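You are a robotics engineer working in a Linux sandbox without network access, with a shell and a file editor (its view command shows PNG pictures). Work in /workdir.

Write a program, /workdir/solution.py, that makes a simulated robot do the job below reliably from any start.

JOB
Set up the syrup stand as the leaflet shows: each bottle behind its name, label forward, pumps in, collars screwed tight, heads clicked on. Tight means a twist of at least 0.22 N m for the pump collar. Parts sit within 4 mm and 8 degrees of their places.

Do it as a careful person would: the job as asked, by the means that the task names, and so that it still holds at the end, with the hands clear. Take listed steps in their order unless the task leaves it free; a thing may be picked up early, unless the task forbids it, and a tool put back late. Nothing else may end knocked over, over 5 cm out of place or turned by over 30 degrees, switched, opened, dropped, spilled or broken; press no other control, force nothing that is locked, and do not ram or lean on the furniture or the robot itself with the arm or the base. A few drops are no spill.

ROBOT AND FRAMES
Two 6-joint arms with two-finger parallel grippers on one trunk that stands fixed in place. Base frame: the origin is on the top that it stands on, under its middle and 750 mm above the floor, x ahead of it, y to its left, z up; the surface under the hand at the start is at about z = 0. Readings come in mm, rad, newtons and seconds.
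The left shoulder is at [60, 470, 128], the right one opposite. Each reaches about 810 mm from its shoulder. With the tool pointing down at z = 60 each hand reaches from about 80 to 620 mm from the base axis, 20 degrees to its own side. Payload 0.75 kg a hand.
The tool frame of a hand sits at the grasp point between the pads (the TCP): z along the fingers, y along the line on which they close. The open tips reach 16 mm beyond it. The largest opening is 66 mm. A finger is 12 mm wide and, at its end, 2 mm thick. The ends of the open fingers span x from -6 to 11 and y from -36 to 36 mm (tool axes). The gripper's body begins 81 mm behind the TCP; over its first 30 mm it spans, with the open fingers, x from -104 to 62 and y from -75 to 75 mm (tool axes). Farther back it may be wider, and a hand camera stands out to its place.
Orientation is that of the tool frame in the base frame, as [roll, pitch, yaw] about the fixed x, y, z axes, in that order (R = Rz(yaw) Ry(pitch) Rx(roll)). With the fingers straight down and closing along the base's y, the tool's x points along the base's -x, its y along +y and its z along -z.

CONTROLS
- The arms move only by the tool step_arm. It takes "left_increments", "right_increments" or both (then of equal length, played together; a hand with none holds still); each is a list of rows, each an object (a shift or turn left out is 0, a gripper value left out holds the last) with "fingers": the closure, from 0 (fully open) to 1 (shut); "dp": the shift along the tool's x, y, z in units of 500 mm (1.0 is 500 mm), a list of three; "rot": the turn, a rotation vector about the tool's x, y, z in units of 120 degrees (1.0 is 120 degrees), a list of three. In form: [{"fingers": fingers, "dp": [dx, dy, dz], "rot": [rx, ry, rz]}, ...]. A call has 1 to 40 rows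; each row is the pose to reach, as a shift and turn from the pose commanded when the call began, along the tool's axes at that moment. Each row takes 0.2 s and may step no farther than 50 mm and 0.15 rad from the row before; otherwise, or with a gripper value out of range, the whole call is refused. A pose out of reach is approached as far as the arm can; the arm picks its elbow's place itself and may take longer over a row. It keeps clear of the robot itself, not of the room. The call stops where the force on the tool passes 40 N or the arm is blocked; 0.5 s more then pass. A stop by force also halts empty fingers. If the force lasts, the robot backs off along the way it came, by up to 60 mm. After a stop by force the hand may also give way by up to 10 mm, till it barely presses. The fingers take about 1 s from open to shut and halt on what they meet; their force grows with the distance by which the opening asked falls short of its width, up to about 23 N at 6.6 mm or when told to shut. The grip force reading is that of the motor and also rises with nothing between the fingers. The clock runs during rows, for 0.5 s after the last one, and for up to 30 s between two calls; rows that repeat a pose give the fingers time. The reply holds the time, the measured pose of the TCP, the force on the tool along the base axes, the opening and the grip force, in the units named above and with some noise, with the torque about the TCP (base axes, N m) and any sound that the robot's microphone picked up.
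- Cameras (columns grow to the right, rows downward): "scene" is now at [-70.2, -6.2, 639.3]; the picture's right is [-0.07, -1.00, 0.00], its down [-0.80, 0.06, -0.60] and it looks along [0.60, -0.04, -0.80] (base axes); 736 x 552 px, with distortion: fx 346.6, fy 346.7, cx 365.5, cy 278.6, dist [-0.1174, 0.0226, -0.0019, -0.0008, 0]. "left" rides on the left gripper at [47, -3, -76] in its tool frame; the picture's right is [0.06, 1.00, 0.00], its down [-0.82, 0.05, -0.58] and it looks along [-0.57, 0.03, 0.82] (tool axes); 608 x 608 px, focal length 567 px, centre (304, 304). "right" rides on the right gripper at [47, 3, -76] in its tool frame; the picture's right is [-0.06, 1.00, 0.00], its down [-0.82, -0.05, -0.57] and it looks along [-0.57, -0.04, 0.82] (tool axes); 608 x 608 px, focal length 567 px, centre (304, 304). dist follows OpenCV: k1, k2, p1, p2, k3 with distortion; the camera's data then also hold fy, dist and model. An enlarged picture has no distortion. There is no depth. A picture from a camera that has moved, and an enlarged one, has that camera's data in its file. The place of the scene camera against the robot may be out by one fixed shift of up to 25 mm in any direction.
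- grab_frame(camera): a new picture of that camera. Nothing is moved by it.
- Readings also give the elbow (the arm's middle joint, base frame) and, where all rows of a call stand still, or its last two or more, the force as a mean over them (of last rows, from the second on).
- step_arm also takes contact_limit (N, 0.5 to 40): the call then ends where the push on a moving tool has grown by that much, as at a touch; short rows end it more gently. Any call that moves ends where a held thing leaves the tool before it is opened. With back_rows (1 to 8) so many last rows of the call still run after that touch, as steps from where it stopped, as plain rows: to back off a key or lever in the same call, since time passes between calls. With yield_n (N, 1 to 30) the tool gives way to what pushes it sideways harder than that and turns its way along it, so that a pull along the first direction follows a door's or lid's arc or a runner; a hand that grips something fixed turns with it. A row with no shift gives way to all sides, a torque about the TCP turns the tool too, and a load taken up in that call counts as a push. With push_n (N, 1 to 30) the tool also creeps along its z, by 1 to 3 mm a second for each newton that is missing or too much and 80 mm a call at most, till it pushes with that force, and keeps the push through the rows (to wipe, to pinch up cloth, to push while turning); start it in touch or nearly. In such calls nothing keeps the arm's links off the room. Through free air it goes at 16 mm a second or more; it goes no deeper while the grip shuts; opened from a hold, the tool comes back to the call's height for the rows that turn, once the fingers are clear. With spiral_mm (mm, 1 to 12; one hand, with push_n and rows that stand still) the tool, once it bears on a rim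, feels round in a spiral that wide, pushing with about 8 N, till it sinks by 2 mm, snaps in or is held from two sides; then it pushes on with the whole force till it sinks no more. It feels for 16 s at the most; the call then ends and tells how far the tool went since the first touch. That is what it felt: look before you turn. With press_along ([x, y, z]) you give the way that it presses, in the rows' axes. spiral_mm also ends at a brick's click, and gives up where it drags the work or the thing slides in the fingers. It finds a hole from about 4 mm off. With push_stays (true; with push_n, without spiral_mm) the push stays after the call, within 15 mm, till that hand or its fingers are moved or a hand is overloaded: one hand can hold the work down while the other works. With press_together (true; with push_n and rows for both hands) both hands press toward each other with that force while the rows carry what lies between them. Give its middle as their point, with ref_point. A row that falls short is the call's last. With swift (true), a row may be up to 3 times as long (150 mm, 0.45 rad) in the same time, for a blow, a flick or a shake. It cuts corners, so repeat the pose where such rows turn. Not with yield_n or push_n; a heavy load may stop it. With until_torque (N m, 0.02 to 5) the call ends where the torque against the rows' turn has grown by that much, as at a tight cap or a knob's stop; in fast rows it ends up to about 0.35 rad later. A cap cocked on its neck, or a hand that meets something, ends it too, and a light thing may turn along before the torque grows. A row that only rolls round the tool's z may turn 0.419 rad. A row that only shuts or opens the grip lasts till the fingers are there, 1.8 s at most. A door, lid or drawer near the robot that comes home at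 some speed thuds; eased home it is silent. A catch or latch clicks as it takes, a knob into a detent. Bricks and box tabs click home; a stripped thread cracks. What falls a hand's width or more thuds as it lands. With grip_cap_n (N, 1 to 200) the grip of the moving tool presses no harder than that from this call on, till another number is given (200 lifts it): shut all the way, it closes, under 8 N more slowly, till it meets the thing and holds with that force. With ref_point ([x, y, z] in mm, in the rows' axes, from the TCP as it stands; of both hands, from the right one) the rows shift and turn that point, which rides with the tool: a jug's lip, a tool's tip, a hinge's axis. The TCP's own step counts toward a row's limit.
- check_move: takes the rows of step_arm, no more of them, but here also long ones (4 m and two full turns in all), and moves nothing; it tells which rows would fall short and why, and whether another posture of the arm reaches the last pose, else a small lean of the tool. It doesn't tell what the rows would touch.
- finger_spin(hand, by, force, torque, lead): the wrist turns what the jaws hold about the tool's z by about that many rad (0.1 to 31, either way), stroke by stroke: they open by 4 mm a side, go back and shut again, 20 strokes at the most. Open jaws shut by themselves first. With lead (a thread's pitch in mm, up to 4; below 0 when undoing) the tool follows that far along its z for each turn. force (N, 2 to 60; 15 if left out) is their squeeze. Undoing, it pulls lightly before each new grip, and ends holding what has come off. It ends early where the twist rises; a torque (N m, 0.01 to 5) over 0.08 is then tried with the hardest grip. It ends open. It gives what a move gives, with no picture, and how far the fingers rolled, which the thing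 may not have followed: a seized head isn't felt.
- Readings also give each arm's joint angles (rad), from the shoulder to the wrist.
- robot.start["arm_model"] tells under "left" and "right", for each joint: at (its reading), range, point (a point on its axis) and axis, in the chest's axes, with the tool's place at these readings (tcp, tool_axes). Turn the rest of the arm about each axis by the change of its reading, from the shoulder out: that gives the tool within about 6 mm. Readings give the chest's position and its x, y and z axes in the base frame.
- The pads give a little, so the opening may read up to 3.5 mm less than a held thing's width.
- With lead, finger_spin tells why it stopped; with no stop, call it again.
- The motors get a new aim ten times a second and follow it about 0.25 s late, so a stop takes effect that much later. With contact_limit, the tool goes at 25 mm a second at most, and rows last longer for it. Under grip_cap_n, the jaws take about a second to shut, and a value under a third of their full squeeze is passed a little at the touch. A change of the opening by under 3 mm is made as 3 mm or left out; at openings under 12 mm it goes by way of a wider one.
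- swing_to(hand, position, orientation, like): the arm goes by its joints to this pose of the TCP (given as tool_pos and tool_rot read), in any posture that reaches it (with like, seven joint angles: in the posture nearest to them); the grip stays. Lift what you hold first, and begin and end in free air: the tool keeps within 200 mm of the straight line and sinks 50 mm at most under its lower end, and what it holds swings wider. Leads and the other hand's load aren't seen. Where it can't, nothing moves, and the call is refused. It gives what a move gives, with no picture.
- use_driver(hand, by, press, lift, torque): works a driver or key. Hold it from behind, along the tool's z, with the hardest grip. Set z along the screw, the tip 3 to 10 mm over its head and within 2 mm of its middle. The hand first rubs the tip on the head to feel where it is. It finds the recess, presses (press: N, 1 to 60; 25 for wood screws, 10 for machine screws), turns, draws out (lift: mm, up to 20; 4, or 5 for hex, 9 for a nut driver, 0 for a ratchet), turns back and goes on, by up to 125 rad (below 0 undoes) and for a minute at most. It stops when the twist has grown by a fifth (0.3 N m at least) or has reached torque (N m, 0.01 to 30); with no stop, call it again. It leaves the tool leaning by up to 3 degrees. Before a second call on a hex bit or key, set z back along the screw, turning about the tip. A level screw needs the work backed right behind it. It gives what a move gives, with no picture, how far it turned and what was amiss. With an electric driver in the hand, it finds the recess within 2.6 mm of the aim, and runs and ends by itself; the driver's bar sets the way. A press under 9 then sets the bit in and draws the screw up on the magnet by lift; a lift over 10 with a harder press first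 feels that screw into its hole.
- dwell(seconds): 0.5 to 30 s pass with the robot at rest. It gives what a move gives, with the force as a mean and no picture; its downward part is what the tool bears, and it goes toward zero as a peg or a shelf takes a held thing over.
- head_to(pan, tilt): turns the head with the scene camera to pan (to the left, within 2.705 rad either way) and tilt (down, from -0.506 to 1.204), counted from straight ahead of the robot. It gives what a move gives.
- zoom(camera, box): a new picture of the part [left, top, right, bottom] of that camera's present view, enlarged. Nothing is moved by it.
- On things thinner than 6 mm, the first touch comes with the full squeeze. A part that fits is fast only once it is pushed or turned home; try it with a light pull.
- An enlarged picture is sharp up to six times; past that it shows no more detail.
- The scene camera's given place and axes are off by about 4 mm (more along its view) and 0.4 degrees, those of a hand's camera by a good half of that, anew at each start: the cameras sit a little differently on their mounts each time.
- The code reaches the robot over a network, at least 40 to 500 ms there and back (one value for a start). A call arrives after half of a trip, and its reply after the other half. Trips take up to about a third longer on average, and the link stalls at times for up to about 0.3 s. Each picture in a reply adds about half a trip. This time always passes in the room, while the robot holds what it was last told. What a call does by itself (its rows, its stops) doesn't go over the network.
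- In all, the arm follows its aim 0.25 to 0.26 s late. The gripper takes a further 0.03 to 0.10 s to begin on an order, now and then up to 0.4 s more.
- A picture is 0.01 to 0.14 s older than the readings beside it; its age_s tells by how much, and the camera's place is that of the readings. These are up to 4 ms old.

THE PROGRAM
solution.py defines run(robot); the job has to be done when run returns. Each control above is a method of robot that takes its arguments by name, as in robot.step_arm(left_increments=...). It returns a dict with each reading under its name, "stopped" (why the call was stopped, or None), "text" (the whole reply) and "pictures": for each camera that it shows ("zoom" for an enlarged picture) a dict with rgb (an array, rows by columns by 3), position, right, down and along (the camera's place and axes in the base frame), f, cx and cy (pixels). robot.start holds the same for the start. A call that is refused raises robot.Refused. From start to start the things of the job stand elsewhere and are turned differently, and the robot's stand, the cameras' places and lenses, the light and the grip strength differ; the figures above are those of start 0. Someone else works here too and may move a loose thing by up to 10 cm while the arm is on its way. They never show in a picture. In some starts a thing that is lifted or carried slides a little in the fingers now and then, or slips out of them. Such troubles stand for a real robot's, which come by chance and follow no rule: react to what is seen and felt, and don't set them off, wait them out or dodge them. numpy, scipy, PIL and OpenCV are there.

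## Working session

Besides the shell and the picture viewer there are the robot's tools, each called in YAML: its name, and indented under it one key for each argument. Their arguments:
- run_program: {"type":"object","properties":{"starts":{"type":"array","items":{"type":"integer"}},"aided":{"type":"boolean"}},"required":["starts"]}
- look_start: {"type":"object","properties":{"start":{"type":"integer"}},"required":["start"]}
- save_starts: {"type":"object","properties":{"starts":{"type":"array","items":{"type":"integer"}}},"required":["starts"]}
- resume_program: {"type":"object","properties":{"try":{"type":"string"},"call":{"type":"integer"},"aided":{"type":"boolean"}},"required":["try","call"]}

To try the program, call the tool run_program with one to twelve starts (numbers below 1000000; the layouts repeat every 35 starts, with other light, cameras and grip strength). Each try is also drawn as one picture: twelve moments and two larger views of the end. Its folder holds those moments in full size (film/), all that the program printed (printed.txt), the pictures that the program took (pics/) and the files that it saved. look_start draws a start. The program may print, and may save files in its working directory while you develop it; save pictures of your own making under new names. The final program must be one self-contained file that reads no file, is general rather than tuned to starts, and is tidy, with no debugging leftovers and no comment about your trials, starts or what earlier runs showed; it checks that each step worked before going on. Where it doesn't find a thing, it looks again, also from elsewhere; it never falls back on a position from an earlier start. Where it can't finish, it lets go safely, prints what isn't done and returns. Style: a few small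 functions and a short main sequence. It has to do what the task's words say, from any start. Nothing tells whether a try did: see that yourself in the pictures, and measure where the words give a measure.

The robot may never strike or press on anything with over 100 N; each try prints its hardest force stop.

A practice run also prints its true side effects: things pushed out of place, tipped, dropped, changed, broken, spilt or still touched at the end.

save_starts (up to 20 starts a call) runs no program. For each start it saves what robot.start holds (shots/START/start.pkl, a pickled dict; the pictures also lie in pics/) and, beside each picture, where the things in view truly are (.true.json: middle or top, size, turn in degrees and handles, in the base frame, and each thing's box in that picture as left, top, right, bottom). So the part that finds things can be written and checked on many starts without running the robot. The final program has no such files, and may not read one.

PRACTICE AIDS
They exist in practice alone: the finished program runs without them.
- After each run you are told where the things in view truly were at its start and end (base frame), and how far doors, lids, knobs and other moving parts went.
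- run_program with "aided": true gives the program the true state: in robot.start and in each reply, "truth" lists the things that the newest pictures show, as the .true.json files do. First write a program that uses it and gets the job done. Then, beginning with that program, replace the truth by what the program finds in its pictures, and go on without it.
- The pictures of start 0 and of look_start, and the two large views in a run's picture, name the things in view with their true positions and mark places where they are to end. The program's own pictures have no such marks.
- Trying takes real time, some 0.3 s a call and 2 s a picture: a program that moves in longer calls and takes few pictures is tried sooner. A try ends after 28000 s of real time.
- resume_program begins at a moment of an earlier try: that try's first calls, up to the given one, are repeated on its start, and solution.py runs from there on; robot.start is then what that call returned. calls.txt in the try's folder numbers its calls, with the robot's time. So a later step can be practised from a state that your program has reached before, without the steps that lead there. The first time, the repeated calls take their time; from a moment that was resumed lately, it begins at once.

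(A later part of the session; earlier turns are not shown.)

```bash
cd /workdir && ls && ls runs | tail -10 && cat build.sh && wc -l src/*.py && cat src/a_geom.py src/b_shapes.py
```

```text
__pycache__
build.sh
dev
old
pics
runs
shots
solution.py
src
start0
tmp
020_start3
021_start1
021_start3
022_start1
022_start22
022_start3
023_start22
023_start3
024_start22
024_start3
#!/bin/bash
cd /workdir
if [ "$1" = final ]; then cat src/*.py > solution.py; else cat src/*.py dev/rec.py dev/trace.py > solution.py; fi
python3 -m py_compile solution.py && wc -l solution.py
   80 src/a_geom.py
  154 src/b_shapes.py
  138 src/c_fit.py
  157 src/d_arm.py
  260 src/e_cell.py
  266 src/f_job.py
 1055 total
from dataclasses import dataclass, field
from itertools import product

import cv2
import numpy as np
from numpy.linalg import inv, norm
from scipy.optimize import linear_sum_assignment
from scipy.spatial import ConvexHull
from scipy.spatial.transform import Rotation


class Trouble(Exception):
    """A step did not work out."""


# ---------------------------------------------------------------- frames (mm, degrees)

def frame(p=(0, 0, 0), R=np.eye(3)):
    T = np.zeros(np.broadcast_shapes(np.shape(p)[:-1], R.shape[:-2]) + (4, 4))
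    T[..., :3, :3], T[..., :3, 3], T[..., 3, 3] = R, p, 1
    return T


def nudge(x):
    """Frame from a shift and a rotation vector."""
    return frame(x[:3], cv2.Rodrigues(np.radians(x[3:6]))[0])


def upright(x=0, y=0, z=0, yaw=0):
    return nudge([x, y, z, 0, 0, yaw])


def raised(T, dz):
    return upright(z=dz) @ T


def at_least(T, z):
    """The poses, raised to height z where they are lower."""
    return frame(np.maximum(T[..., :3, 3], [-np.inf, -np.inf, z]), T[..., :3, :3])


def apart(A, B):
    """Distance between two poses, seen from above."""
    return norm((A - B)[..., :2, 3], axis=-1)


def grid(*ranges):
    return np.array(list(product(*[np.arange(*r) for r in ranges])), float)


def apply(T, P):
    return (np.asarray(P) @ T[..., :3, :3].swapaxes(-1, -2)) + (T[:3, 3] if T.ndim == 2 else T[:, None, :3, 3])


def rotvec(T):
    return Rotation.from_matrix(T[..., :3, :3]).as_rotvec()


def yaw_of(T):
    return np.degrees(np.arctan2(T[1, 0], T[0, 0]))


def lean_of(T):
    return np.degrees(np.arccos(np.clip(T[2, 2], -1, 1)))


def wrap(angle):
    return (angle + 180) % 360 - 180


def spread_of(*sigmas):
    return np.diag(np.square(np.hstack(sigmas).astype(float)))


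DOWN = nudge([0, 0, 0, 0, 180, 0])


def hand_pose(p, yaw, tilt=0):
    """Tool pose whose camera looks towards `yaw`, with the fingers tilted that way by `tilt`."""
    return upright(*p, yaw) @ nudge([0, 0, 0, 0, -tilt, 0]) @ DOWN


# ---------------------------------------------------------------- shapes

def box(x0, x1, y0, y1, z0, z1):
    return [(x, y, z) for x in (x0, x1) for y in (y0, y1) for z in (z0, z1)]


def lathe(*profile, n=36):
    a = np.arange(n) * 2 * np.pi / n
    return np.vstack([np.c_[r * np.cos(a), r * np.sin(a), np.full(n, z)] for r, z in profile])


class Shape:
    """A union of convex pieces, with sample points along their edges.

    `lines` are seen but hide nothing; `blanks` are solid but show no edges."""

    def __init__(self, *pieces, lines=(), blanks=(), step=3.0):
        self.planes = [np.unique(ConvexHull(pts).equations.round(4), axis=0) for pts in (*pieces, *blanks)]
        rows = []
        for pts in map(np.array, (*pieces, *lines)):
            hull = ConvexHull(pts)
            for i, others in enumerate(hull.neighbors):
                for j in others[others > i]:
                    n1, n2 = hull.equations[[i, j], :3]
                    if n1 @ n2 < 0.99999:
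                        a, b = pts[np.intersect1d(hull.simplices[i], hull.simplices[j])]
                        size = norm(b - a)
                        n = max(1, round(size / step))
                        rows += [np.r_[a + (b - a) * (k + 0.5) / n, (b - a) / size, n1, n2, size / n / step]
                                 for k in range(n)]
        self.points, self.along, self.n1, self.n2, weight = np.split(np.array(rows), [3, 6, 9, 12], axis=1)
        self.weight = weight[:, 0]
        self.crease = (self.n1 * self.n2).sum(1) < 0.94
        self.sparse = self.points[np.unique(self.points // 14, axis=0, return_index=True)[1]]

    def hides(self, P, eye):
        """Which of the points are hidden from `eye` by this shape."""
        hidden = np.zeros(len(P), bool)
        for planes in self.planes:
            start, rate = P @ planes[:, :3].T + planes[:, 3] + 0.15, (eye - P) @ planes[:, :3].T
            t = -start / np.where(np.abs(rate) < 1e-9, 1e-9, rate)
            enter, leave = np.where(rate <= -1e-9, t, 0).max(1), np.where(rate > -1e-9, t, 1).min(1)
            hidden |= np.maximum(enter, 0) < np.minimum(leave, 1)
        return hidden

    def outline(self, eye):
        """Indices of the edge points that show from `eye`."""
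        front1, front2 = (((eye - self.points) * n).sum(1) > 0 for n in (self.n1, self.n2))
        i = np.flatnonzero((front1 != front2) | (front1 & self.crease))
        return i[~self.hides(self.points[i], eye)]

    def distance(self, P, far=70):
        """Lower bound of the distance from each point to the shape."""
        d = np.full(P.shape[:-1], float(far))
        near = ((P > self.sparse.min(0) - far) & (P < self.sparse.max(0) + far)).all(-1)
        d[near] = np.min([(P[near] @ planes[:, :3].T + planes[:, 3]).max(-1) for planes in self.planes], axis=0)
        return d


def bar(x0, x1, y0, y1):
    return box(x0, x1, y0, y1, 10, 31) + box(x0 + 2, x1 - 2, y0 + 2, y1 - 2, 31, 34)


def ring(r, z):
    return lathe((r, z), (0, z - 0.05))


def pipe(a, b):
    turn = Rotation.align_vectors([np.subtract(b, a)], [[0, 0, 1]])[0].as_matrix()
    return apply(frame(a, turn), lathe((3, 0), (3, norm(np.subtract(b, a))), n=20))


def rounded(corners, r):
    ball = lathe(*[(r * np.cos(a), r * np.sin(a)) for a in np.linspace(-1.5, 1.5, 11)], n=20)
    return np.vstack([ball + corner for corner in corners])


def finger(side):
    return [(x * wide, side * y, z) for z, wide, ys in ((18, 7.5, (0, 2)), (-4, 14, (0, 9)), (-56, 29, (6, 31)))
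            for x in (-1, 1) for y in ys]


def hand_balls(opening):
    """The hand as balls (x, y, z, radius) in the tool's frame."""
    fingers = [(x * wide, side * (opening / 2 + out), z, r) for x, side in product((-1, 1), repeat=2) for z, wide, out, r
               in ((13, 4, 2, 3), (2, 6, 4.5, 4.5), (-14, 9, 8.5, 7), (-34, 12, 13.5, 9.5), (-58, 14, 19, 13))]
    rail = [(x, y, -88, 20) for x in (-12, 12) for y in (-58, -20, 20, 58)]
    body = [(48, 0, -84, 18), (-85, 0, -110, 34), (-50, 0, -120, 25), (0, 0, -135, 40), (0, 0, -185, 40)]
    return np.array(fingers + rail + body)


# ---------------------------------------------------------------- the things of the job

@dataclass(eq=False)
class Kind:
    name: str
    shape: Shape
    yaws: range = range(1)  # the turns about the upright that look different
    step: float = 3         # how finely pictures are searched for it
    sure: float = 0.62      # the least match that counts as found
    grip: float = 0         # the height at which it is gripped
    width: float = 0        # the opening that is read there
    opening: float = 0      # the opening with which the fingers go round it
    seat: float = 0         # its height over the pocket's floor when it has been put on
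    stages: tuple = ()      # heights over that at which it is lined up; at the first one by eye


@dataclass(eq=False)
class Thing:
    kind: Kind
    pose: np.ndarray
    quality: float = 1      # how well it matched the picture it was found in
    hue: float = 0
    faces: dict = field(default_factory=dict)  # of a bottle: whether each face seen has the label


@dataclass(eq=False)
class Slot:
    y: float
    hue: float
    parts: list = field(default_factory=list)
    done: int = 0


STAND = Kind("stand", Shape(bar(26, 42, -128, 128), bar(-42, -26, -128, 128), *[
    bar(-26, 26, a, b) for a, b in ((-128, -111), (-59, -26), (26, 59), (111, 128))], step=4), range(-21, 22, 3), 6)
RACK = Kind("rack", Shape(box(-20, 20, -85, 85, 110, 124), box(-20, 20, -85, -75, 0, 110),
                          box(-20, 20, 75, 85, 0, 110), step=5), range(-20, 21, 5), 6)
LEAFLET = Kind("leaflet", Shape(box(-96, 96, -210, 210, 0, 0) + box(38, 38, -210, 210, 265, 265), step=12),
               range(-20, 21, 4), 10)
BOTTLE = Kind("bottle", Shape(rounded(box(-20.7, 20.7, -20.7, 20.7, 4.3, 98.7), 3.3),
                              blanks=[lathe((13, 102), (13, 131.8), n=12)],
                              lines=[ring(13, 132), ring(9, 132), ring(20.5, 103),
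                                     box(-24.1, 24.1, -24.1, 24.1, 97, 97) + [(0, 0, 96.9)]]),
              range(0, 90, 10), 4, grip=121, width=26, opening=48, seat=0, stages=(45, 30))
PUMP = Kind("pump", Shape(lathe((13, 0), (13, 2)), lathe((6.5, 2), (6.5, 22), (5.5, 24)),
                          lathe((4, 24), (4, 33), (3, 34)), lathe((8, 0), (8, -30), (4, -40)),
                          lathe((3, -40), (3, -115), (1.5, -118)), step=2),
            grip=14.5, width=12, opening=34, seat=132, stages=(132, 124))
COLLAR = Kind("collar", Shape(lathe((17, 0), (17, 15), (12.5, 17.6), (7.2, 19)), step=2),
              sure=0.73, grip=12, width=33, opening=52, seat=128, stages=(72, 44, 22))
HEAD = Kind("head", Shape(lathe((11.5, 0), (11.5, 12)), lathe((11.5, 12), (13, 17), (13, 19), (12, 20)),
                          pipe((10, 0, 15.5), (38, 0, 15.5)), pipe((37, 0, 16), (44, 0, 9.5)), step=2),
            range(0, 360, 10), sure=0.73, grip=12.5, width=23, opening=56, seat=156, stages=(45, 14))
ARM_BASE = Kind("arm base", Shape(apply(upright(yaw=22.5), lathe((110, 0), (110, 10), n=8)),
                                  lathe((68, 0), (68, 130), n=12), step=20))
MAST = Kind("mast", Shape(lathe((55, 0), (55, 15), n=12),
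                          box(-25, 25, -25, 25, 0, 0) + box(-100, -45, -25, 25, 400, 400), step=20))
FINGERS = {side: Shape(finger(side)) for side in (-1, 1)}

TABLE = ((20, 500), (-500, 370))  # where things are looked for
TIGHT_SEAT = 121.5                # a screwed-down collar's height over the pocket's floor
```

```bash
cd /workdir && cat src/c_fit.py src/d_arm.py
```

```text
# ---------------------------------------------------------------- fitting shapes to pictures

def sample(image, uv):
    return cv2.remap(image, np.float32(uv), None, cv2.INTER_LINEAR)


class View:
    """An undistorted picture with its camera and its edge maps."""

    def __init__(self, picture):
        self.rgb, self.f = picture["rgb"], picture["f"]
        self.centre = np.array([picture["cx"], picture["cy"]]) - 0.5
        axes = np.array([picture["right"], picture["down"], picture["along"]]).T
        self.pose = frame(picture["position"], Rotation.from_matrix(axes).as_matrix())
        level = np.log(cv2.GaussianBlur(np.float32(self.rgb), (0, 0), 0.8) + 15)
        self.gx, self.gy = cv2.Sobel(level, -1, 1, 0) / 8, cv2.Sobel(level, -1, 0, 1) / 8
        self.fingers, self.blockers, self.maps = [], [], {}

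    def pixels(self, Q):
        """Pixels of points given in the camera's frame."""
        return Q[..., :2] / np.maximum(Q[..., 2:], 1) * self.f + self.centre

    def shows(self, Q):
        """Which points, given in the camera's frame, are in the picture and not hidden."""
        uv = self.pixels(Q)
        ok = (uv > 3).all(-1) & (uv < np.array(self.rgb.shape[1::-1]) - 4).all(-1) & (Q[..., 2] > 20)
        for shape, T in self.fingers + self.blockers:
            M = inv(T) @ self.pose
            ok[ok] = ~shape.hides(apply(M, Q[ok]), M[:3, 3])
        return ok

    def colours(self, T, P):
        """Colours (0..1) at the points P of a thing that stands at T."""
        return sample(self.rgb, self.pixels(apply(inv(self.pose) @ T, P))[None])[0] / np.float32(255)

    def tint(self, T, P):
        """Hue and saturation at those points."""
        return cv2.cvtColor(np.median(self.colours(T, P), 0)[None, None], cv2.COLOR_RGB2HSV)[0, 0, :2]

    def edges(self, blur):
        """Edge strength (0..1) for eight directions, widened by `blur` pixels."""
        if blur not in self.maps:
            if blur:
                disc = cv2.getStructuringElement(cv2.MORPH_ELLIPSE, (blur | 1, blur | 1))
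                maps = [cv2.GaussianBlur(cv2.dilate(m, disc), (0, 0), 0.6 * blur) for m in self.edges(0)]
            else:
                g = [np.sqrt(np.square(self.gx * np.cos(a) + self.gy * np.sin(a)).mean(2))
                     for a in np.arange(8) * np.pi / 8]
                maps = [1 - 1 / (1 + np.square(np.maximum(g[k] - g[k - 4], 0) / 0.02)) for k in range(8)]
            self.maps[blur] = np.float32(maps)
            self.maps[blur][:, [0, -1]] = self.maps[blur][:, :, [0, -1]] = 0
        return self.maps[blur]

    def edge_at(self, blur, u, v, normal):
        maps = self.edges(blur)
        way = np.round(np.arctan2(normal[..., 1], normal[..., 0]) * 8 / np.pi).astype(int) % 8
        return maps[way, (v + 0.5).astype(int).clip(0, maps.shape[1] - 1),
                    (u + 0.5).astype(int).clip(0, maps.shape[2] - 1)]

    def trace(self, shape, M, i):
        """Pixels and normals of some edge points of a shape that stands at M in the camera's frame."""
        uv = self.pixels(apply(M, shape.points[i]))
        t = self.pixels(apply(M, shape.points[i] + shape.along[i])) - uv
        return uv, t[:, ::-1] * [1, -1] / (norm(t, axis=1, keepdims=True) + 1e-9)


def linearise(shape, view, to_camera, x, root):
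    """The outline's pixels, their normals, their change with the whitened unknowns, and their weights."""
    M = to_camera(x)
    i = shape.outline(inv(M)[:3, 3])
    i = i[view.shows(apply(M, shape.points[i]))]
    uv, normal = view.trace(shape, M, i)
    moved = [view.pixels(apply(to_camera(x + 1e-3 * column), shape.points[i])) for column in root.T]
    return uv, normal, (np.stack(moved, -1) - uv[..., None]) * 1e3, shape.weight[i]


def search(view, uv, normal, J, weight, z0, blurs, size=1500):
    """Coarse-to-fine random search for the step that lays the outline on edges."""
    rng, n = np.random.default_rng(0), len(z0)
    tries = np.vstack([np.zeros(n), 1.2 * rng.normal(size=(3 * size, n)) - z0])
    motion = np.einsum("nia,nib->ab", J, J) / len(J)
    for blur in blurs:
        u, v = (uv[:, k, None] + J[:, k] @ tries.T for k in (0, 1))
        score = weight @ view.edge_at(blur, u, v, normal[:, None]) / weight.sum() - 0.004 * np.square(tries + z0).sum(1)
        best = tries[np.argsort(-score)[:size // 15]]
        jitter = np.linalg.cholesky(inv(4 * np.eye(n) + motion * min(n, 6) / max(blur, 1) ** 2))
        tries = np.vstack([best, np.repeat(best, 14, 0) + rng.normal(size=(14 * len(best), n)) @ jitter.T])
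    return best[0]


def snap(view, uv, normal, J, weight, z0, reach):
    """Robust least-squares step onto the nearest edges; also its information and the outline's support."""
    s = np.linspace(-reach, reach, 33)
    at = uv[:, None] + s[:, None] * normal[:, None]
    g = np.square(sample(view.gx, at) * normal[:, None, :1] + sample(view.gy, at) * normal[:, None, 1:]).mean(2)
    strength = ((g > np.roll(g, 1, 1)) & (g >= np.roll(g, -1, 1)) & (np.abs(s) < reach)) * g / (g + 0.015 ** 2)
    j = (strength * np.exp(-2 * (s / reach) ** 2)).argmax(1)
    found, A, z = weight * strength[np.arange(len(j)), j], np.einsum("ni,nia->na", normal, J), np.zeros(len(z0))
    for _ in range(6):
        miss = s[j] - A @ z
        w = found / (1 + (4 * miss / reach) ** 2) / 1.5 ** 2
        info = A.T @ (A * w[:, None]) + np.eye(len(z))
        z = np.linalg.solve(info, A.T @ (w * s[j]) - z0)
    return z, info, found[np.abs(miss) < 0.6 * reach].sum() / weight.sum()


def fit(shape, view, to_camera, x0, spread, rough=((9, 9, 5, 5), (3, 3, 0, 0))):
    """Unknowns near x0 for which `to_camera(x)` lays the shape on the view; their spread; the support (0..1)."""
    root, z = np.linalg.cholesky(spread), np.zeros(len(x0))
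    for stage in (*rough, 4, 3, 2.5, 2):
        outline = linearise(shape, view, to_camera, x0 + root @ z, root)
        if outline[3].sum() < 10:
            return x0, spread, 0.0
        if stage in rough:
            z += search(view, *outline, z, stage)
        else:
            step, info, support = snap(view, *outline, z, stage)
            z += step
    return x0 + root @ z, root @ inv(info) @ root.T, support


def scan(shape, view, spots, yaws, step):
    """Rows (score, x, y, z, yaw) that tell how well the shape, stood on each spot, lies on the view's edges."""
    rows, to_camera, tiles = [np.zeros((0, 5))], inv(view.pose), spots // (25 * step)
    for tile in np.unique(tiles, axis=0):
        here = spots[(tiles == tile).all(1)]
        middle = here.mean(0)
        shifts = np.float32((here - middle) @ view.pose[:3, :3])
        blur, scores = int(np.clip(step * view.f / apply(to_camera, middle)[2], 3, 15)) | 1, []
        for yaw in yaws:
            M = to_camera @ upright(*middle, yaw)
            i = shape.outline(inv(M)[:3, 3])
            u, v = view.pixels(np.float32(apply(M, shape.points[i])) + shifts[:, None]).T
            scores.append(np.average(view.edge_at(blur, u, v, view.trace(shape, M, i)[1][:, None]), 0, shape.weight[i]))
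        rows.append(np.c_[np.max(scores, 0), here, np.take(yaws, np.argmax(scores, 0))])
    return np.vstack(rows)


# ---------------------------------------------------------------- arms

UPPER_ARM, ELBOW_OFFSET, FOREARM, WRIST = 305.94, 0.1974, 300.0, 199.7
JOINT_RANGE = np.array([[-3.0, -1.75, -1.0, -2.9, 0.25, -2.95], [3.0, 1.18, 3.05, 2.9, 2.15, 2.95]])
SAG, DEAD_BAND = np.array([0, 15, 6, 0, 1, 0]) / 1000, np.array([2.5, 8, 5, 2, 2, 2]) / 1000


class Arm:
    """One arm, moved in true poses: its readings are corrected by `error`, which is found by eye."""

    def __init__(self, robot, name):
        self.robot, self.name = robot, name
        self.shoulder = np.add(robot.start["arm_model"][name]["point"][1], robot.start["chest position"])
        # joint offsets, camera mount, arm base
        self.error = np.zeros(18)
        self.spread = spread_of([1.5, 1, 1, 4, 2, 1.5], [2] * 3, [0.3] * 3, [12, 12, 3], [0.3] * 3)
        self.way = np.zeros(6)
        self.load = self.held = self.origin = None  # the part in the hand, its pose there, and where it was taken
        self.read(robot.start)
        self.mount = inv(self.forward(self.q)) @ View(robot.start["pictures"][name]).pose

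    def forward(self, q):
        """Tool poses as read, for joint angles."""
        waist, upper, fore = q[..., 0], q[..., 1] + ELBOW_OFFSET, q[..., 1] + q[..., 2]
        out, up = (UPPER_ARM * f(upper) + FOREARM * f(fore) for f in (np.sin, np.cos))
        R = (Rotation.from_euler("ZY", np.stack([waist, fore], -1)) * Rotation.from_euler("ZYZ", q[..., 3:])).as_matrix()
        return frame(self.shoulder + np.stack([out * np.cos(waist), out * np.sin(waist), up], -1) + WRIST * R[..., 2], R)

    def inverse(self, T):
        """Joint angles for tool poses as read."""
        x, y, z = (T[..., :3, 3] - WRIST * T[..., :3, 2] - self.shoulder).T
        bend = np.arccos(np.clip((x * x + y * y + z * z - UPPER_ARM ** 2 - FOREARM ** 2) / (2 * UPPER_ARM * FOREARM), -1, 1))
        upper = np.arctan2(np.hypot(x, y), z) - np.arctan2(FOREARM * np.sin(bend), UPPER_ARM + FOREARM * np.cos(bend))
        waist = np.arctan2(y, x)
        wrist = Rotation.from_euler("ZY", np.stack([waist, upper + bend], -1)).inv() * Rotation.from_matrix(T[..., :3, :3])
        return np.concatenate([np.stack([waist, upper - ELBOW_OFFSET, bend + ELBOW_OFFSET], -1), wrist.as_euler("ZYZ")], -1)

    def base(self, error=None):
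        return frame(self.shoulder) @ nudge((self.error if error is None else error)[12:]) @ frame(-self.shoulder)

    def tool(self, q=None, error=None):
        q, error = self.q if q is None else q, self.error if error is None else error
        return self.base(error) @ self.forward(q + np.radians(error[:6]))

    def camera(self, q=None, error=None):
        return self.tool(q, error) @ self.mount @ nudge((self.error if error is None else error)[6:12])

    def joints(self, T):
        """Joint readings at which the tool truly is at T."""
        return self.inverse(inv(self.base()) @ T) - np.radians(self.error[:6])

    def room(self, T):
        """How far the joints are from their ends (rad), and the wrist from the end of its reach (100 mm)."""
        q = self.joints(T)
        reach = (UPPER_ARM + FOREARM) * np.cos((q[..., 2] - ELBOW_OFFSET) / 2)
        return np.minimum(np.minimum(q - JOINT_RANGE[0], JOINT_RANGE[1] - q).min(-1), (600 - reach) / 100)

    def aimed(self, T, point, up=0):
        """Tool poses, shifted level till the camera sees a point that many degrees above the picture's middle."""
        camera = T @ self.mount @ nudge([0, 0, 0, up, 0, 0])
        eye, ray = camera[..., :3, 3], camera[..., :3, 2]
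        return frame(point - eye - ray * (point[2] - eye[..., 2:]) / ray[..., 2:]) @ T

    def bearing(self, T):
        """The direction from the shoulder to a pose."""
        return np.degrees(np.arctan2(*(T[:3, 3] - self.shoulder)[1::-1]))

    def line(self, poses, step=30):
        """Poses, one a row, on straight lines through the given ones, easing in and out."""
        marks = []
        for T in poses:
            yaw, *lean = Rotation.from_matrix((T @ DOWN)[:3, :3]).as_euler("ZYX", degrees=True)
            marks.append(np.r_[T[:3, 3], self.bearing(T) + wrap(yaw - self.bearing(T)), lean])
        rows = []
        for a, b in zip(marks, marks[1:]):
            size = max(norm((b - a)[:3]) / step, np.abs(b - a)[3:].sum() / 5.5)
            n = int(size + min(size, 2)) + 1
            speed = np.minimum(np.minimum(np.arange(n), np.arange(n)[::-1]) + 1, 3)
            rows += list(a + np.outer(speed.cumsum() / speed.sum(), b - a))
        rows = np.array(rows)
        return frame(rows[:, :3], Rotation.from_euler("ZYX", rows[:, 3:], degrees=True).as_matrix()) @ DOWN

    def read(self, reply):
        value = lambda key: np.array(reply[f"{self.name}_{key}"], float)
        self.q = self.inverse(frame(value("tool_pos"), Rotation.from_euler("xyz", value("tool_rot")).as_matrix()))
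        self.opening, self.twist = float(value("opening")), -value("moment") @ self.tool()[:3, 2]
        return reply

    def rows(self, path):
        """Rows that lead through true poses; a joint that turns round is led across its dead band."""
        way, mark = self.way, self.q
        aims = [mark - SAG + way * DEAD_BAND]
        for q in self.joints(path):
            moved = np.abs(q - mark) > 0.002
            way, mark = np.where(moved, np.sign(q - mark), way), np.where(moved, q, mark)
            aims.append(q - SAG + way * DEAD_BAND)
        aims = self.forward(np.array(aims))
        return [{"dp": (D[:3, 3] / 500).tolist(), "rot": (rotvec(D) / np.radians(120)).tolist()}
                for D in inv(aims[0]) @ aims[1:]], way

    def play(self, rows, **options):
        return self.read(self.robot.step_arm(**{self.name + "_increments": rows}, **options))

    def follow(self, path, **options):
        if self.room(path).min() < -0.04:
            raise Trouble(f"the {self.name} arm cannot reach")
        for part in np.array_split(path, len(path) // 39 + 1):
            rows, self.way = self.rows(part)
            reply = self.play(rows + rows[-1:], **options)
            if reply["stopped"]:
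                break
        return reply

    def move(self, T, step=30, **options):
        return self.follow(self.line([self.tool(), T], step), **options)

    def settle(self, T, within=0.6, tries=6):
        """Creep up on T until the readings say that the tool is there."""
        for _ in range(tries):
            D = inv(self.tool()) @ T
            if max(norm(D[:3, 3]), 60 * norm(rotvec(D))) < within:
                break
            self.move(T, 10)

    def creep(self, T, step=8, give=5):
        """Go on to T in short moves; the joints are soft, so falling behind by `give` in all shows a touch.

        Gives the distance that is left, and whether a snap was heard, which ends the move too."""
        way, behind = (T - self.tool())[:3, 3], 0
        for left in np.linspace(1, 0, int(norm(way) / step) + 2)[1:]:
            aim = frame(-left * way) @ T
            snapped = "snap" in self.move(aim, 10)["text"]
            behind += (aim - self.tool())[:3, 3] @ way / norm(way)
            if snapped or behind > give:
                self.move(frame(-way / norm(way) * max(behind - 4, 0)) @ self.tool(), 10)
                break
        return (T - self.tool())[:3, 3] @ way / norm(way), snapped

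    def grip(self, opening, **options):
        """Set the fingers' opening; 0 shuts them on what is between."""
        return self.play([{"fingers": float(np.clip(1 - opening / 66, 0, 1))}] * 2, **options)

    def roll(self, by, **options):
        """Turn the hand about its own axis (rad)."""
        n = int(abs(by) / 0.4) + 1
        return self.play([{"rot": [0, 0, np.degrees(by) * (k + 1) / n / 120]} for k in range(n)], **options)

    def look(self):
        view = View(self.robot.grab_frame(camera=self.name)["pictures"][self.name])
        view.q = self.inverse(view.pose @ inv(self.mount))
        view.pose, tool = self.camera(view.q), self.tool(view.q)
        view.fingers = [(shape, tool @ upright(y=side * self.opening / 2)) for side, shape in FINGERS.items()]
        if self.load:
            self.load.pose = tool @ self.held
        return view
```

```bash
cd /workdir && cat src/e_cell.py
```

```text
# ---------------------------------------------------------------- knowing where things are

FIXED = 0.01  # the spread of what is not to be fitted


class Eyes:
    """What is on the table, in a frame whose heights count from the stand's foot."""

    def __init__(self, robot):
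        self.robot, self.arms = robot, [Arm(robot, "left"), Arm(robot, "right")]
        self.things, self.slots, self.sunk, self.scene, self.stand = [], [], 0, None, None

    def others(self, *skip):
        """Shapes and poses of everything known but `skip`, the robot's own feet included."""
        feet = [(ARM_BASE.shape, arm.base() @ upright(*arm.shoulder[:2])) for arm in self.arms]
        return feet + [(MAST.shape, upright())] + [(t.kind.shape, t.pose) for t in self.things if t not in skip]

    def loose(self, kind):
        placed = [part for slot in self.slots for part in slot.parts]
        return [t for t in self.things if t.kind is kind and t not in placed]

    def missing(self, kind):
        return 3 - sum(t.kind is kind for t in self.things)

    def seat(self, slot, height=0):
        """A pose over a pocket's floor, with x towards the name plate."""
        return self.stand.pose @ upright(0, slot.y, 10 + height, 180)

    def zoom(self, corners):
        """An enlarged scene picture that takes in the given points."""
        uv = self.scene.pixels(apply(inv(self.scene.pose), corners))
        limits = np.r_[uv.min(0).clip(0), np.minimum(uv.max(0), self.scene.rgb.shape[1::-1])]
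        view = View(self.robot.zoom(camera="scene", box=[int(x) for x in limits])["pictures"]["zoom"])
        view.pose = raised(view.pose, -self.sunk)
        return view

    def locate(self, view, thing, sigmas, shape=None, **options):
        """The pose near the thing's own that matches the view best, and its support; turns are about its grip."""
        view.blockers, grip = self.others(thing), upright(z=thing.kind.grip)
        if len(thing.kind.yaws) == 1:
            sigmas = (*sigmas[:5], FIXED)
        moved = lambda x: thing.pose @ grip @ nudge(x) @ inv(grip)
        x, _, support = fit(shape or thing.kind.shape, view, lambda x: inv(view.pose) @ moved(x),
                            np.zeros(6), spread_of(sigmas), **options)
        return moved(x), support

    def in_sight(self, view, thing, points):
        view.blockers = self.others(thing)
        return view.shows(apply(inv(view.pose) @ thing.pose, points)).mean() > 0.7

    def find(self, kind, views, count, area=TABLE):
        """Add the best matches for things of a kind that stand on the table, `count` at the most."""
        found, top = [], [0, 0, 0.75 * kind.shape.sparse[:, 2].max()]
        for view in views:
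            view.blockers, spots = self.others(), grid(*[(*side, kind.step) for side in area], (1,))
            spots = spots[view.shows(apply(inv(view.pose), spots + top))]
            rows = scan(kind.shape, view, spots, kind.yaws, kind.step)
            for score, *spot, yaw in rows[np.argsort(-rows[:, 0])][:400]:
                if score < kind.sure - 0.1:
                    break
                view.blockers, thing = self.others(), Thing(kind, upright(*spot, yaw))
                if all(apart(t.pose, thing.pose) > 25 + kind.width for t in found) \
                        and view.shows(apply(inv(view.pose), [np.add(spot, top)]))[0]:
                    thing.pose, support = self.locate(view, thing, (kind.step, kind.step, 1.5, FIXED, FIXED, 4))
                    thing.quality = (score + support) / 2 * self.colour_fits(view, thing)
                    found.append(thing)
                    if thing.quality > kind.sure:
                        self.things.append(thing)
        best = sorted((t for t in found if t in self.things), key=lambda t: -t.quality)[:count]
        self.things = [t for t in self.things if t not in found] + best
        return best

    @staticmethod
    def colour_fits(view, thing):
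        """Note a bottle's hue; a collar has to be golden."""
        if thing.kind is BOTTLE:
            thing.hue = view.tint(thing.pose, box(-20, 20, -20, 20, 101, 101) + box(-23, 23, -18, 18, 99, 99))[0]
        if thing.kind is COLLAR:
            hue, saturation = view.tint(thing.pose, lathe((11, 18), (14, 16), n=12))
            return 28 < hue < 85 and saturation > 0.22
        return True

    def read_faces(self, view, bottle):
        """Note for each face that shows whether it has the label's rows: band, pale strip, name, pale field."""
        for yaw in range(0, 360, 90):
            eye = apply(inv(bottle.pose @ upright(yaw=yaw)), view.pose[:3, 3]) - (25, 0, 60)
            points = apply(upright(yaw=yaw), [(25, y, z + dz) for z in (82, 77, 70, 52) for dz in range(-4, 5)
                                              for y in range(-14, 15)])
            if eye[0] > 0.2 * norm(eye) and self.in_sight(view, bottle, points):
                colours = view.colours(bottle.pose, points).reshape(4, 9, -1, 3).mean(2)
                band, strip, name, paper = np.log(colours.min(2) + 0.04)
                pale = np.minimum(strip, paper)
                bottle.faces[yaw] = np.minimum(pale - name, (pale - band) / 3).max() > 0.1

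    def find_furniture(self):
        """Find the stand, which sets the heights and names the slots, the rack with its pumps, and the leaflet."""
        self.robot.head_to(pan=0, tilt=1.05)
        self.scene = View(self.robot.grab_frame(camera="scene")["pictures"]["scene"])
        whole = self.zoom(box(0, 650, -520, 400, 0, 270))
        if not self.find(STAND, [whole], 1):
            raise Trouble("the stand is not to be seen")
        self.stand = self.things[-1]
        close = self.zoom(apply(self.stand.pose, box(-60, 60, -150, 150, 0, 34)))
        pose, _ = self.locate(close, self.stand, (5, 5, 12, FIXED, FIXED, 1))
        self.slots = [Slot(y, close.tint(pose, grid((-42, -41), (y + 23, y + 30), (14, 24)))[0]) for y in (-85, 0, 85)]
        self.sunk = pose[2, 3]
        self.stand.pose, whole.pose = raised(pose, -self.sunk), raised(whole.pose, -self.sunk)
        self.find(LEAFLET, [whole], 1, ((400, 700), (-330, 330)))
        if not self.find(RACK, [whole], 1):
            raise Trouble("the rack is not to be seen")
        self.things += [Thing(PUMP, self.things[-1].pose @ upright(0, y, 124)) for y in (-55, 0, 55)]

    def find_parts(self):
        """Forget the loose parts that have gone from their places and look for all that are missing."""
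        views = [self.zoom(box(*TABLE[0], *side, 0, 140)) for side in ((-70, TABLE[1][1]), (TABLE[1][0], -40))]
        for kind in (BOTTLE, COLLAR, HEAD):
            for thing in self.loose(kind):
                seen = [view for view in views if self.in_sight(view, thing, kind.shape.sparse)]
                if seen and max(self.locate(view, thing, (2, 2, 2, FIXED, FIXED, 2))[1] for view in seen) < 0.62:
                    self.things.remove(thing)
        for kind in (BOTTLE, COLLAR, HEAD):
            if self.missing(kind):
                self.find(kind, views, self.missing(kind))


# ---------------------------------------------------------------- planning moves

CRUISE, HOVER, BLOCKED = 215, 45, 1e4  # the hand's least height under way; its distance for a last look; a cost
TILTS, YAWS = np.array([0, 10, -10, 20, -20, 30, -30, 45, -45]), np.arange(0, 360, 15)


def grasps(kind):
    """Tool poses in a part's frame, by tilt and yaw: as the fingers come, as they hold, and a penalty.

    Fingers that come at a head askew push its spout aside as they shut."""
    yaws, skew = YAWS, 0 * YAWS
    if kind is HEAD:
        skew = np.tile(np.arange(-60, 61, 10), 2)
        yaws = skew + np.repeat([0, 180], 13)
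    come, hold = (np.array([[hand_pose([0, 0, kind.grip], yaw, tilt) @ upright(z=-8 - abs(tilt) / 15) for yaw in row]
                            for tilt in TILTS]) for row in (yaws, yaws - skew + skew.clip(-40, 40)))
    return come, hold, 0.8 * np.abs(TILTS)[:, None] + np.maximum(np.abs(skew) - 25, 0)


class Cell(Eyes):
    """The two arms among the things."""

    def cost(self, arm, poses, opening, skip=(), loaded=False, margin=22):
        """A penalty for each tool pose that comes near a thing, the table or the end of the arm's reach."""
        balls = hand_balls(opening)
        if loaded:
            balls = np.vstack([balls, np.pad(apply(arm.held, arm.load.kind.shape.sparse), ((0, 0), (0, 1)))])
        P = apply(poses, balls[:, :3])
        gaps = [shape.distance(apply(inv(T), P)) for shape, T in self.others(arm.load, *skip)]
        gap = (np.min(gaps + [np.where(balls[:, 3] > 15, P[..., 2], np.inf)], 0) - balls[:, 3]).min(1)
        room = arm.room(poses)
        return (np.maximum(margin - gap, 0) ** 3 / 80 + np.square(np.maximum(0.35 - room, 0)) * 500
                + BLOCKED * ((gap < -2) | (room < 0)))

    def site_cost(self, arm, kind, site, G):
        """The penalty for taking or leaving a part at `site` with each of the grasps G."""
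        T = (site @ G).reshape(-1, 4, 4)
        own = [t for t in self.things if t.kind.grip and apart(t.pose, site) < 15]
        back = T @ upright(z=-HOVER)
        poses = (T, (T + back) / 2, back, raised(T, 30), raised(T, kind.stages[0]), at_least(back, 120),
                 at_least(back, 165), at_least(back, CRUISE))
        return np.max([self.cost(arm, P, kind.opening, own) for P in poses], 0).reshape(G.shape[:-2])

    def plan(self, thing, start, goal):
        """Cost, arm and grasp (as the fingers come, as they hold) for one hand to bring a part from start to goal."""
        options, (come, hold, penalty) = [], grasps(thing.kind)
        for arm in self.arms:
            if max(apart(site, frame(arm.shoulder)) for site in (start, goal)) < 750:
                leave = self.site_cost(arm, thing.kind, goal, hold)
                if len(thing.kind.yaws) == 1:
                    leave = leave.min(1, keepdims=True)
                total = self.site_cost(arm, thing.kind, start, come) + leave + penalty
                best = np.unravel_index(total.argmin(), total.shape)
                options.append((total[best], arm, come[best], hold[best]))
        return min(options, key=lambda option: option[0], default=(2 * BLOCKED, None, None, None))

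    def halfway(self, thing, goal):
        """Cost and pose of the best free place on the table for taking a part anew."""
        spots = grid((130, 431, 20), (-160, 161, 20), (10, 11))
        free = np.min([shape.distance(apply(inv(T), spots)) for shape, T in self.others(thing)], 0) > 55
        spots = sorted(spots[free], key=lambda p: max(norm(p - site[:3, 3]) for site in (thing.pose, goal)))[:9:2]
        sites = [upright(x, y, 0, yaw) for x, y, _ in spots for yaw in (180, 270, 90)[:len(thing.kind.yaws)]]
        costs = [self.plan(thing, thing.pose, site)[0] + self.plan(thing, site, goal)[0] for site in sites]
        return (min(costs), sites[np.argmin(costs)]) if sites else (BLOCKED, None)

    def route(self, arm, T):
        """The best path to T: up, across, by way of one more point if need be, and down."""
        start, options = arm.tool(), []
        floor = max(start[2, 3], T[2, 3]) if arm.load else CRUISE
        direct = arm.line([start, T])
        middle = direct[len(direct) // 2]
        shifts = sorted(grid((-180, 181, 45), (-180, 181, 45)), key=norm)
        for shift, z in product(shifts, floor + np.array([0, 15, 45, 90, 150])):
            detour = norm(shift) + z - floor
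            if options and min(cost for cost, _ in options) < detour / 3:
                continue
            via = [upright(*shift) @ middle] if shift.any() else []
            path = arm.line([start, *at_least(np.array([start, *via, T]), z), T])
            options.append((self.cost(arm, path, arm.opening, loaded=bool(arm.load)).sum() + detour / 3, path))
        cost, path = min(options, key=lambda option: option[0])
        if cost > BLOCKED:
            raise Trouble(f"there is no free way for the {arm.name} hand")
        return path

    def park(self, *arms):
        for arm in arms or self.arms:
            T = hand_pose([320, np.sign(arm.shoulder[1]) * 480, 280], 0)
            if apart(arm.tool(), T) > 30 or arm.tool()[2, 3] < 250:
                arm.follow(self.route(arm, T))

    def travel(self, arm, T):
        self.park(*[other for other in self.arms if other is not arm])
        if arm.follow(self.route(arm, T))["stopped"] or norm((arm.tool() - T)[:3, 3]) > 20:
            raise Trouble(f"the {arm.name} hand was stopped on its way")

    def observe(self, point, yaw, tilt=0, arms=None):
        """Look at a point with a hand's camera, as nearly towards `yaw` as the arms allow."""
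        options, turns = [], grid((-90, 91, 15), (-30, 46, 15))
        for arm in arms or self.arms:
            poses = arm.aimed(np.array([hand_pose([0, 0, CRUISE], yaw + turn, lean) for turn, lean in turns]), point)
            cost = self.cost(arm, poses, 66, margin=30) + 0.5 * np.abs(turns - (0, tilt)).sum(1)
            options.append((cost.min(), arm, poses[cost.argmin()]))
        _, arm, T = min(options, key=lambda option: option[0])
        self.travel(arm, T)
        return arm.look()

    def calibrate(self, arm):
        """Learn how far the arm's readings are off, from views of the stand."""
        side, good = np.sign(arm.shoulder[1]), 0
        for turn, tilt, along in ((0, 0, 40), (65, 0, 0), (20, 15, 60), (-45, 30, 40), (-25, -15, 0), (-110, 0, 60)):
            point = apply(self.stand.pose, [0, side * along, 20])
            view = self.observe(point, arm.bearing(self.stand.pose) + side * turn, tilt, [arm])
            view.blockers = self.others(self.stand)
            *found, support = fit(STAND.shape, view, lambda error: inv(arm.camera(view.q, error)) @ self.stand.pose,
                                  arm.error, arm.spread + spread_of([0.03] * 6, [0] * 12))
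            if support > 0.6:
                arm.error, arm.spread, good = *found, good + 1
        if good < 3:
            raise Trouble(f"the {arm.name} hand's camera does not make out the stand")

    def survey(self):
        self.park()
        self.find_parts()

    def seek(self, kind):
        """The loose parts of a kind; if some are missing, they are looked for with the hands' cameras too."""
        for point in grid((400, 100, -130), (-400, 330, 140), (10, 11)):
            if self.missing(kind) and kind is not PUMP:
                arm = self.arms[int(point[1] < 0)]
                self.find(kind, [self.observe(point, arm.bearing(frame(point)), arms=[arm])], self.missing(kind))
        if not self.loose(kind):
            raise Trouble(f"no {kind.name} is to be found")
        return self.loose(kind)
```

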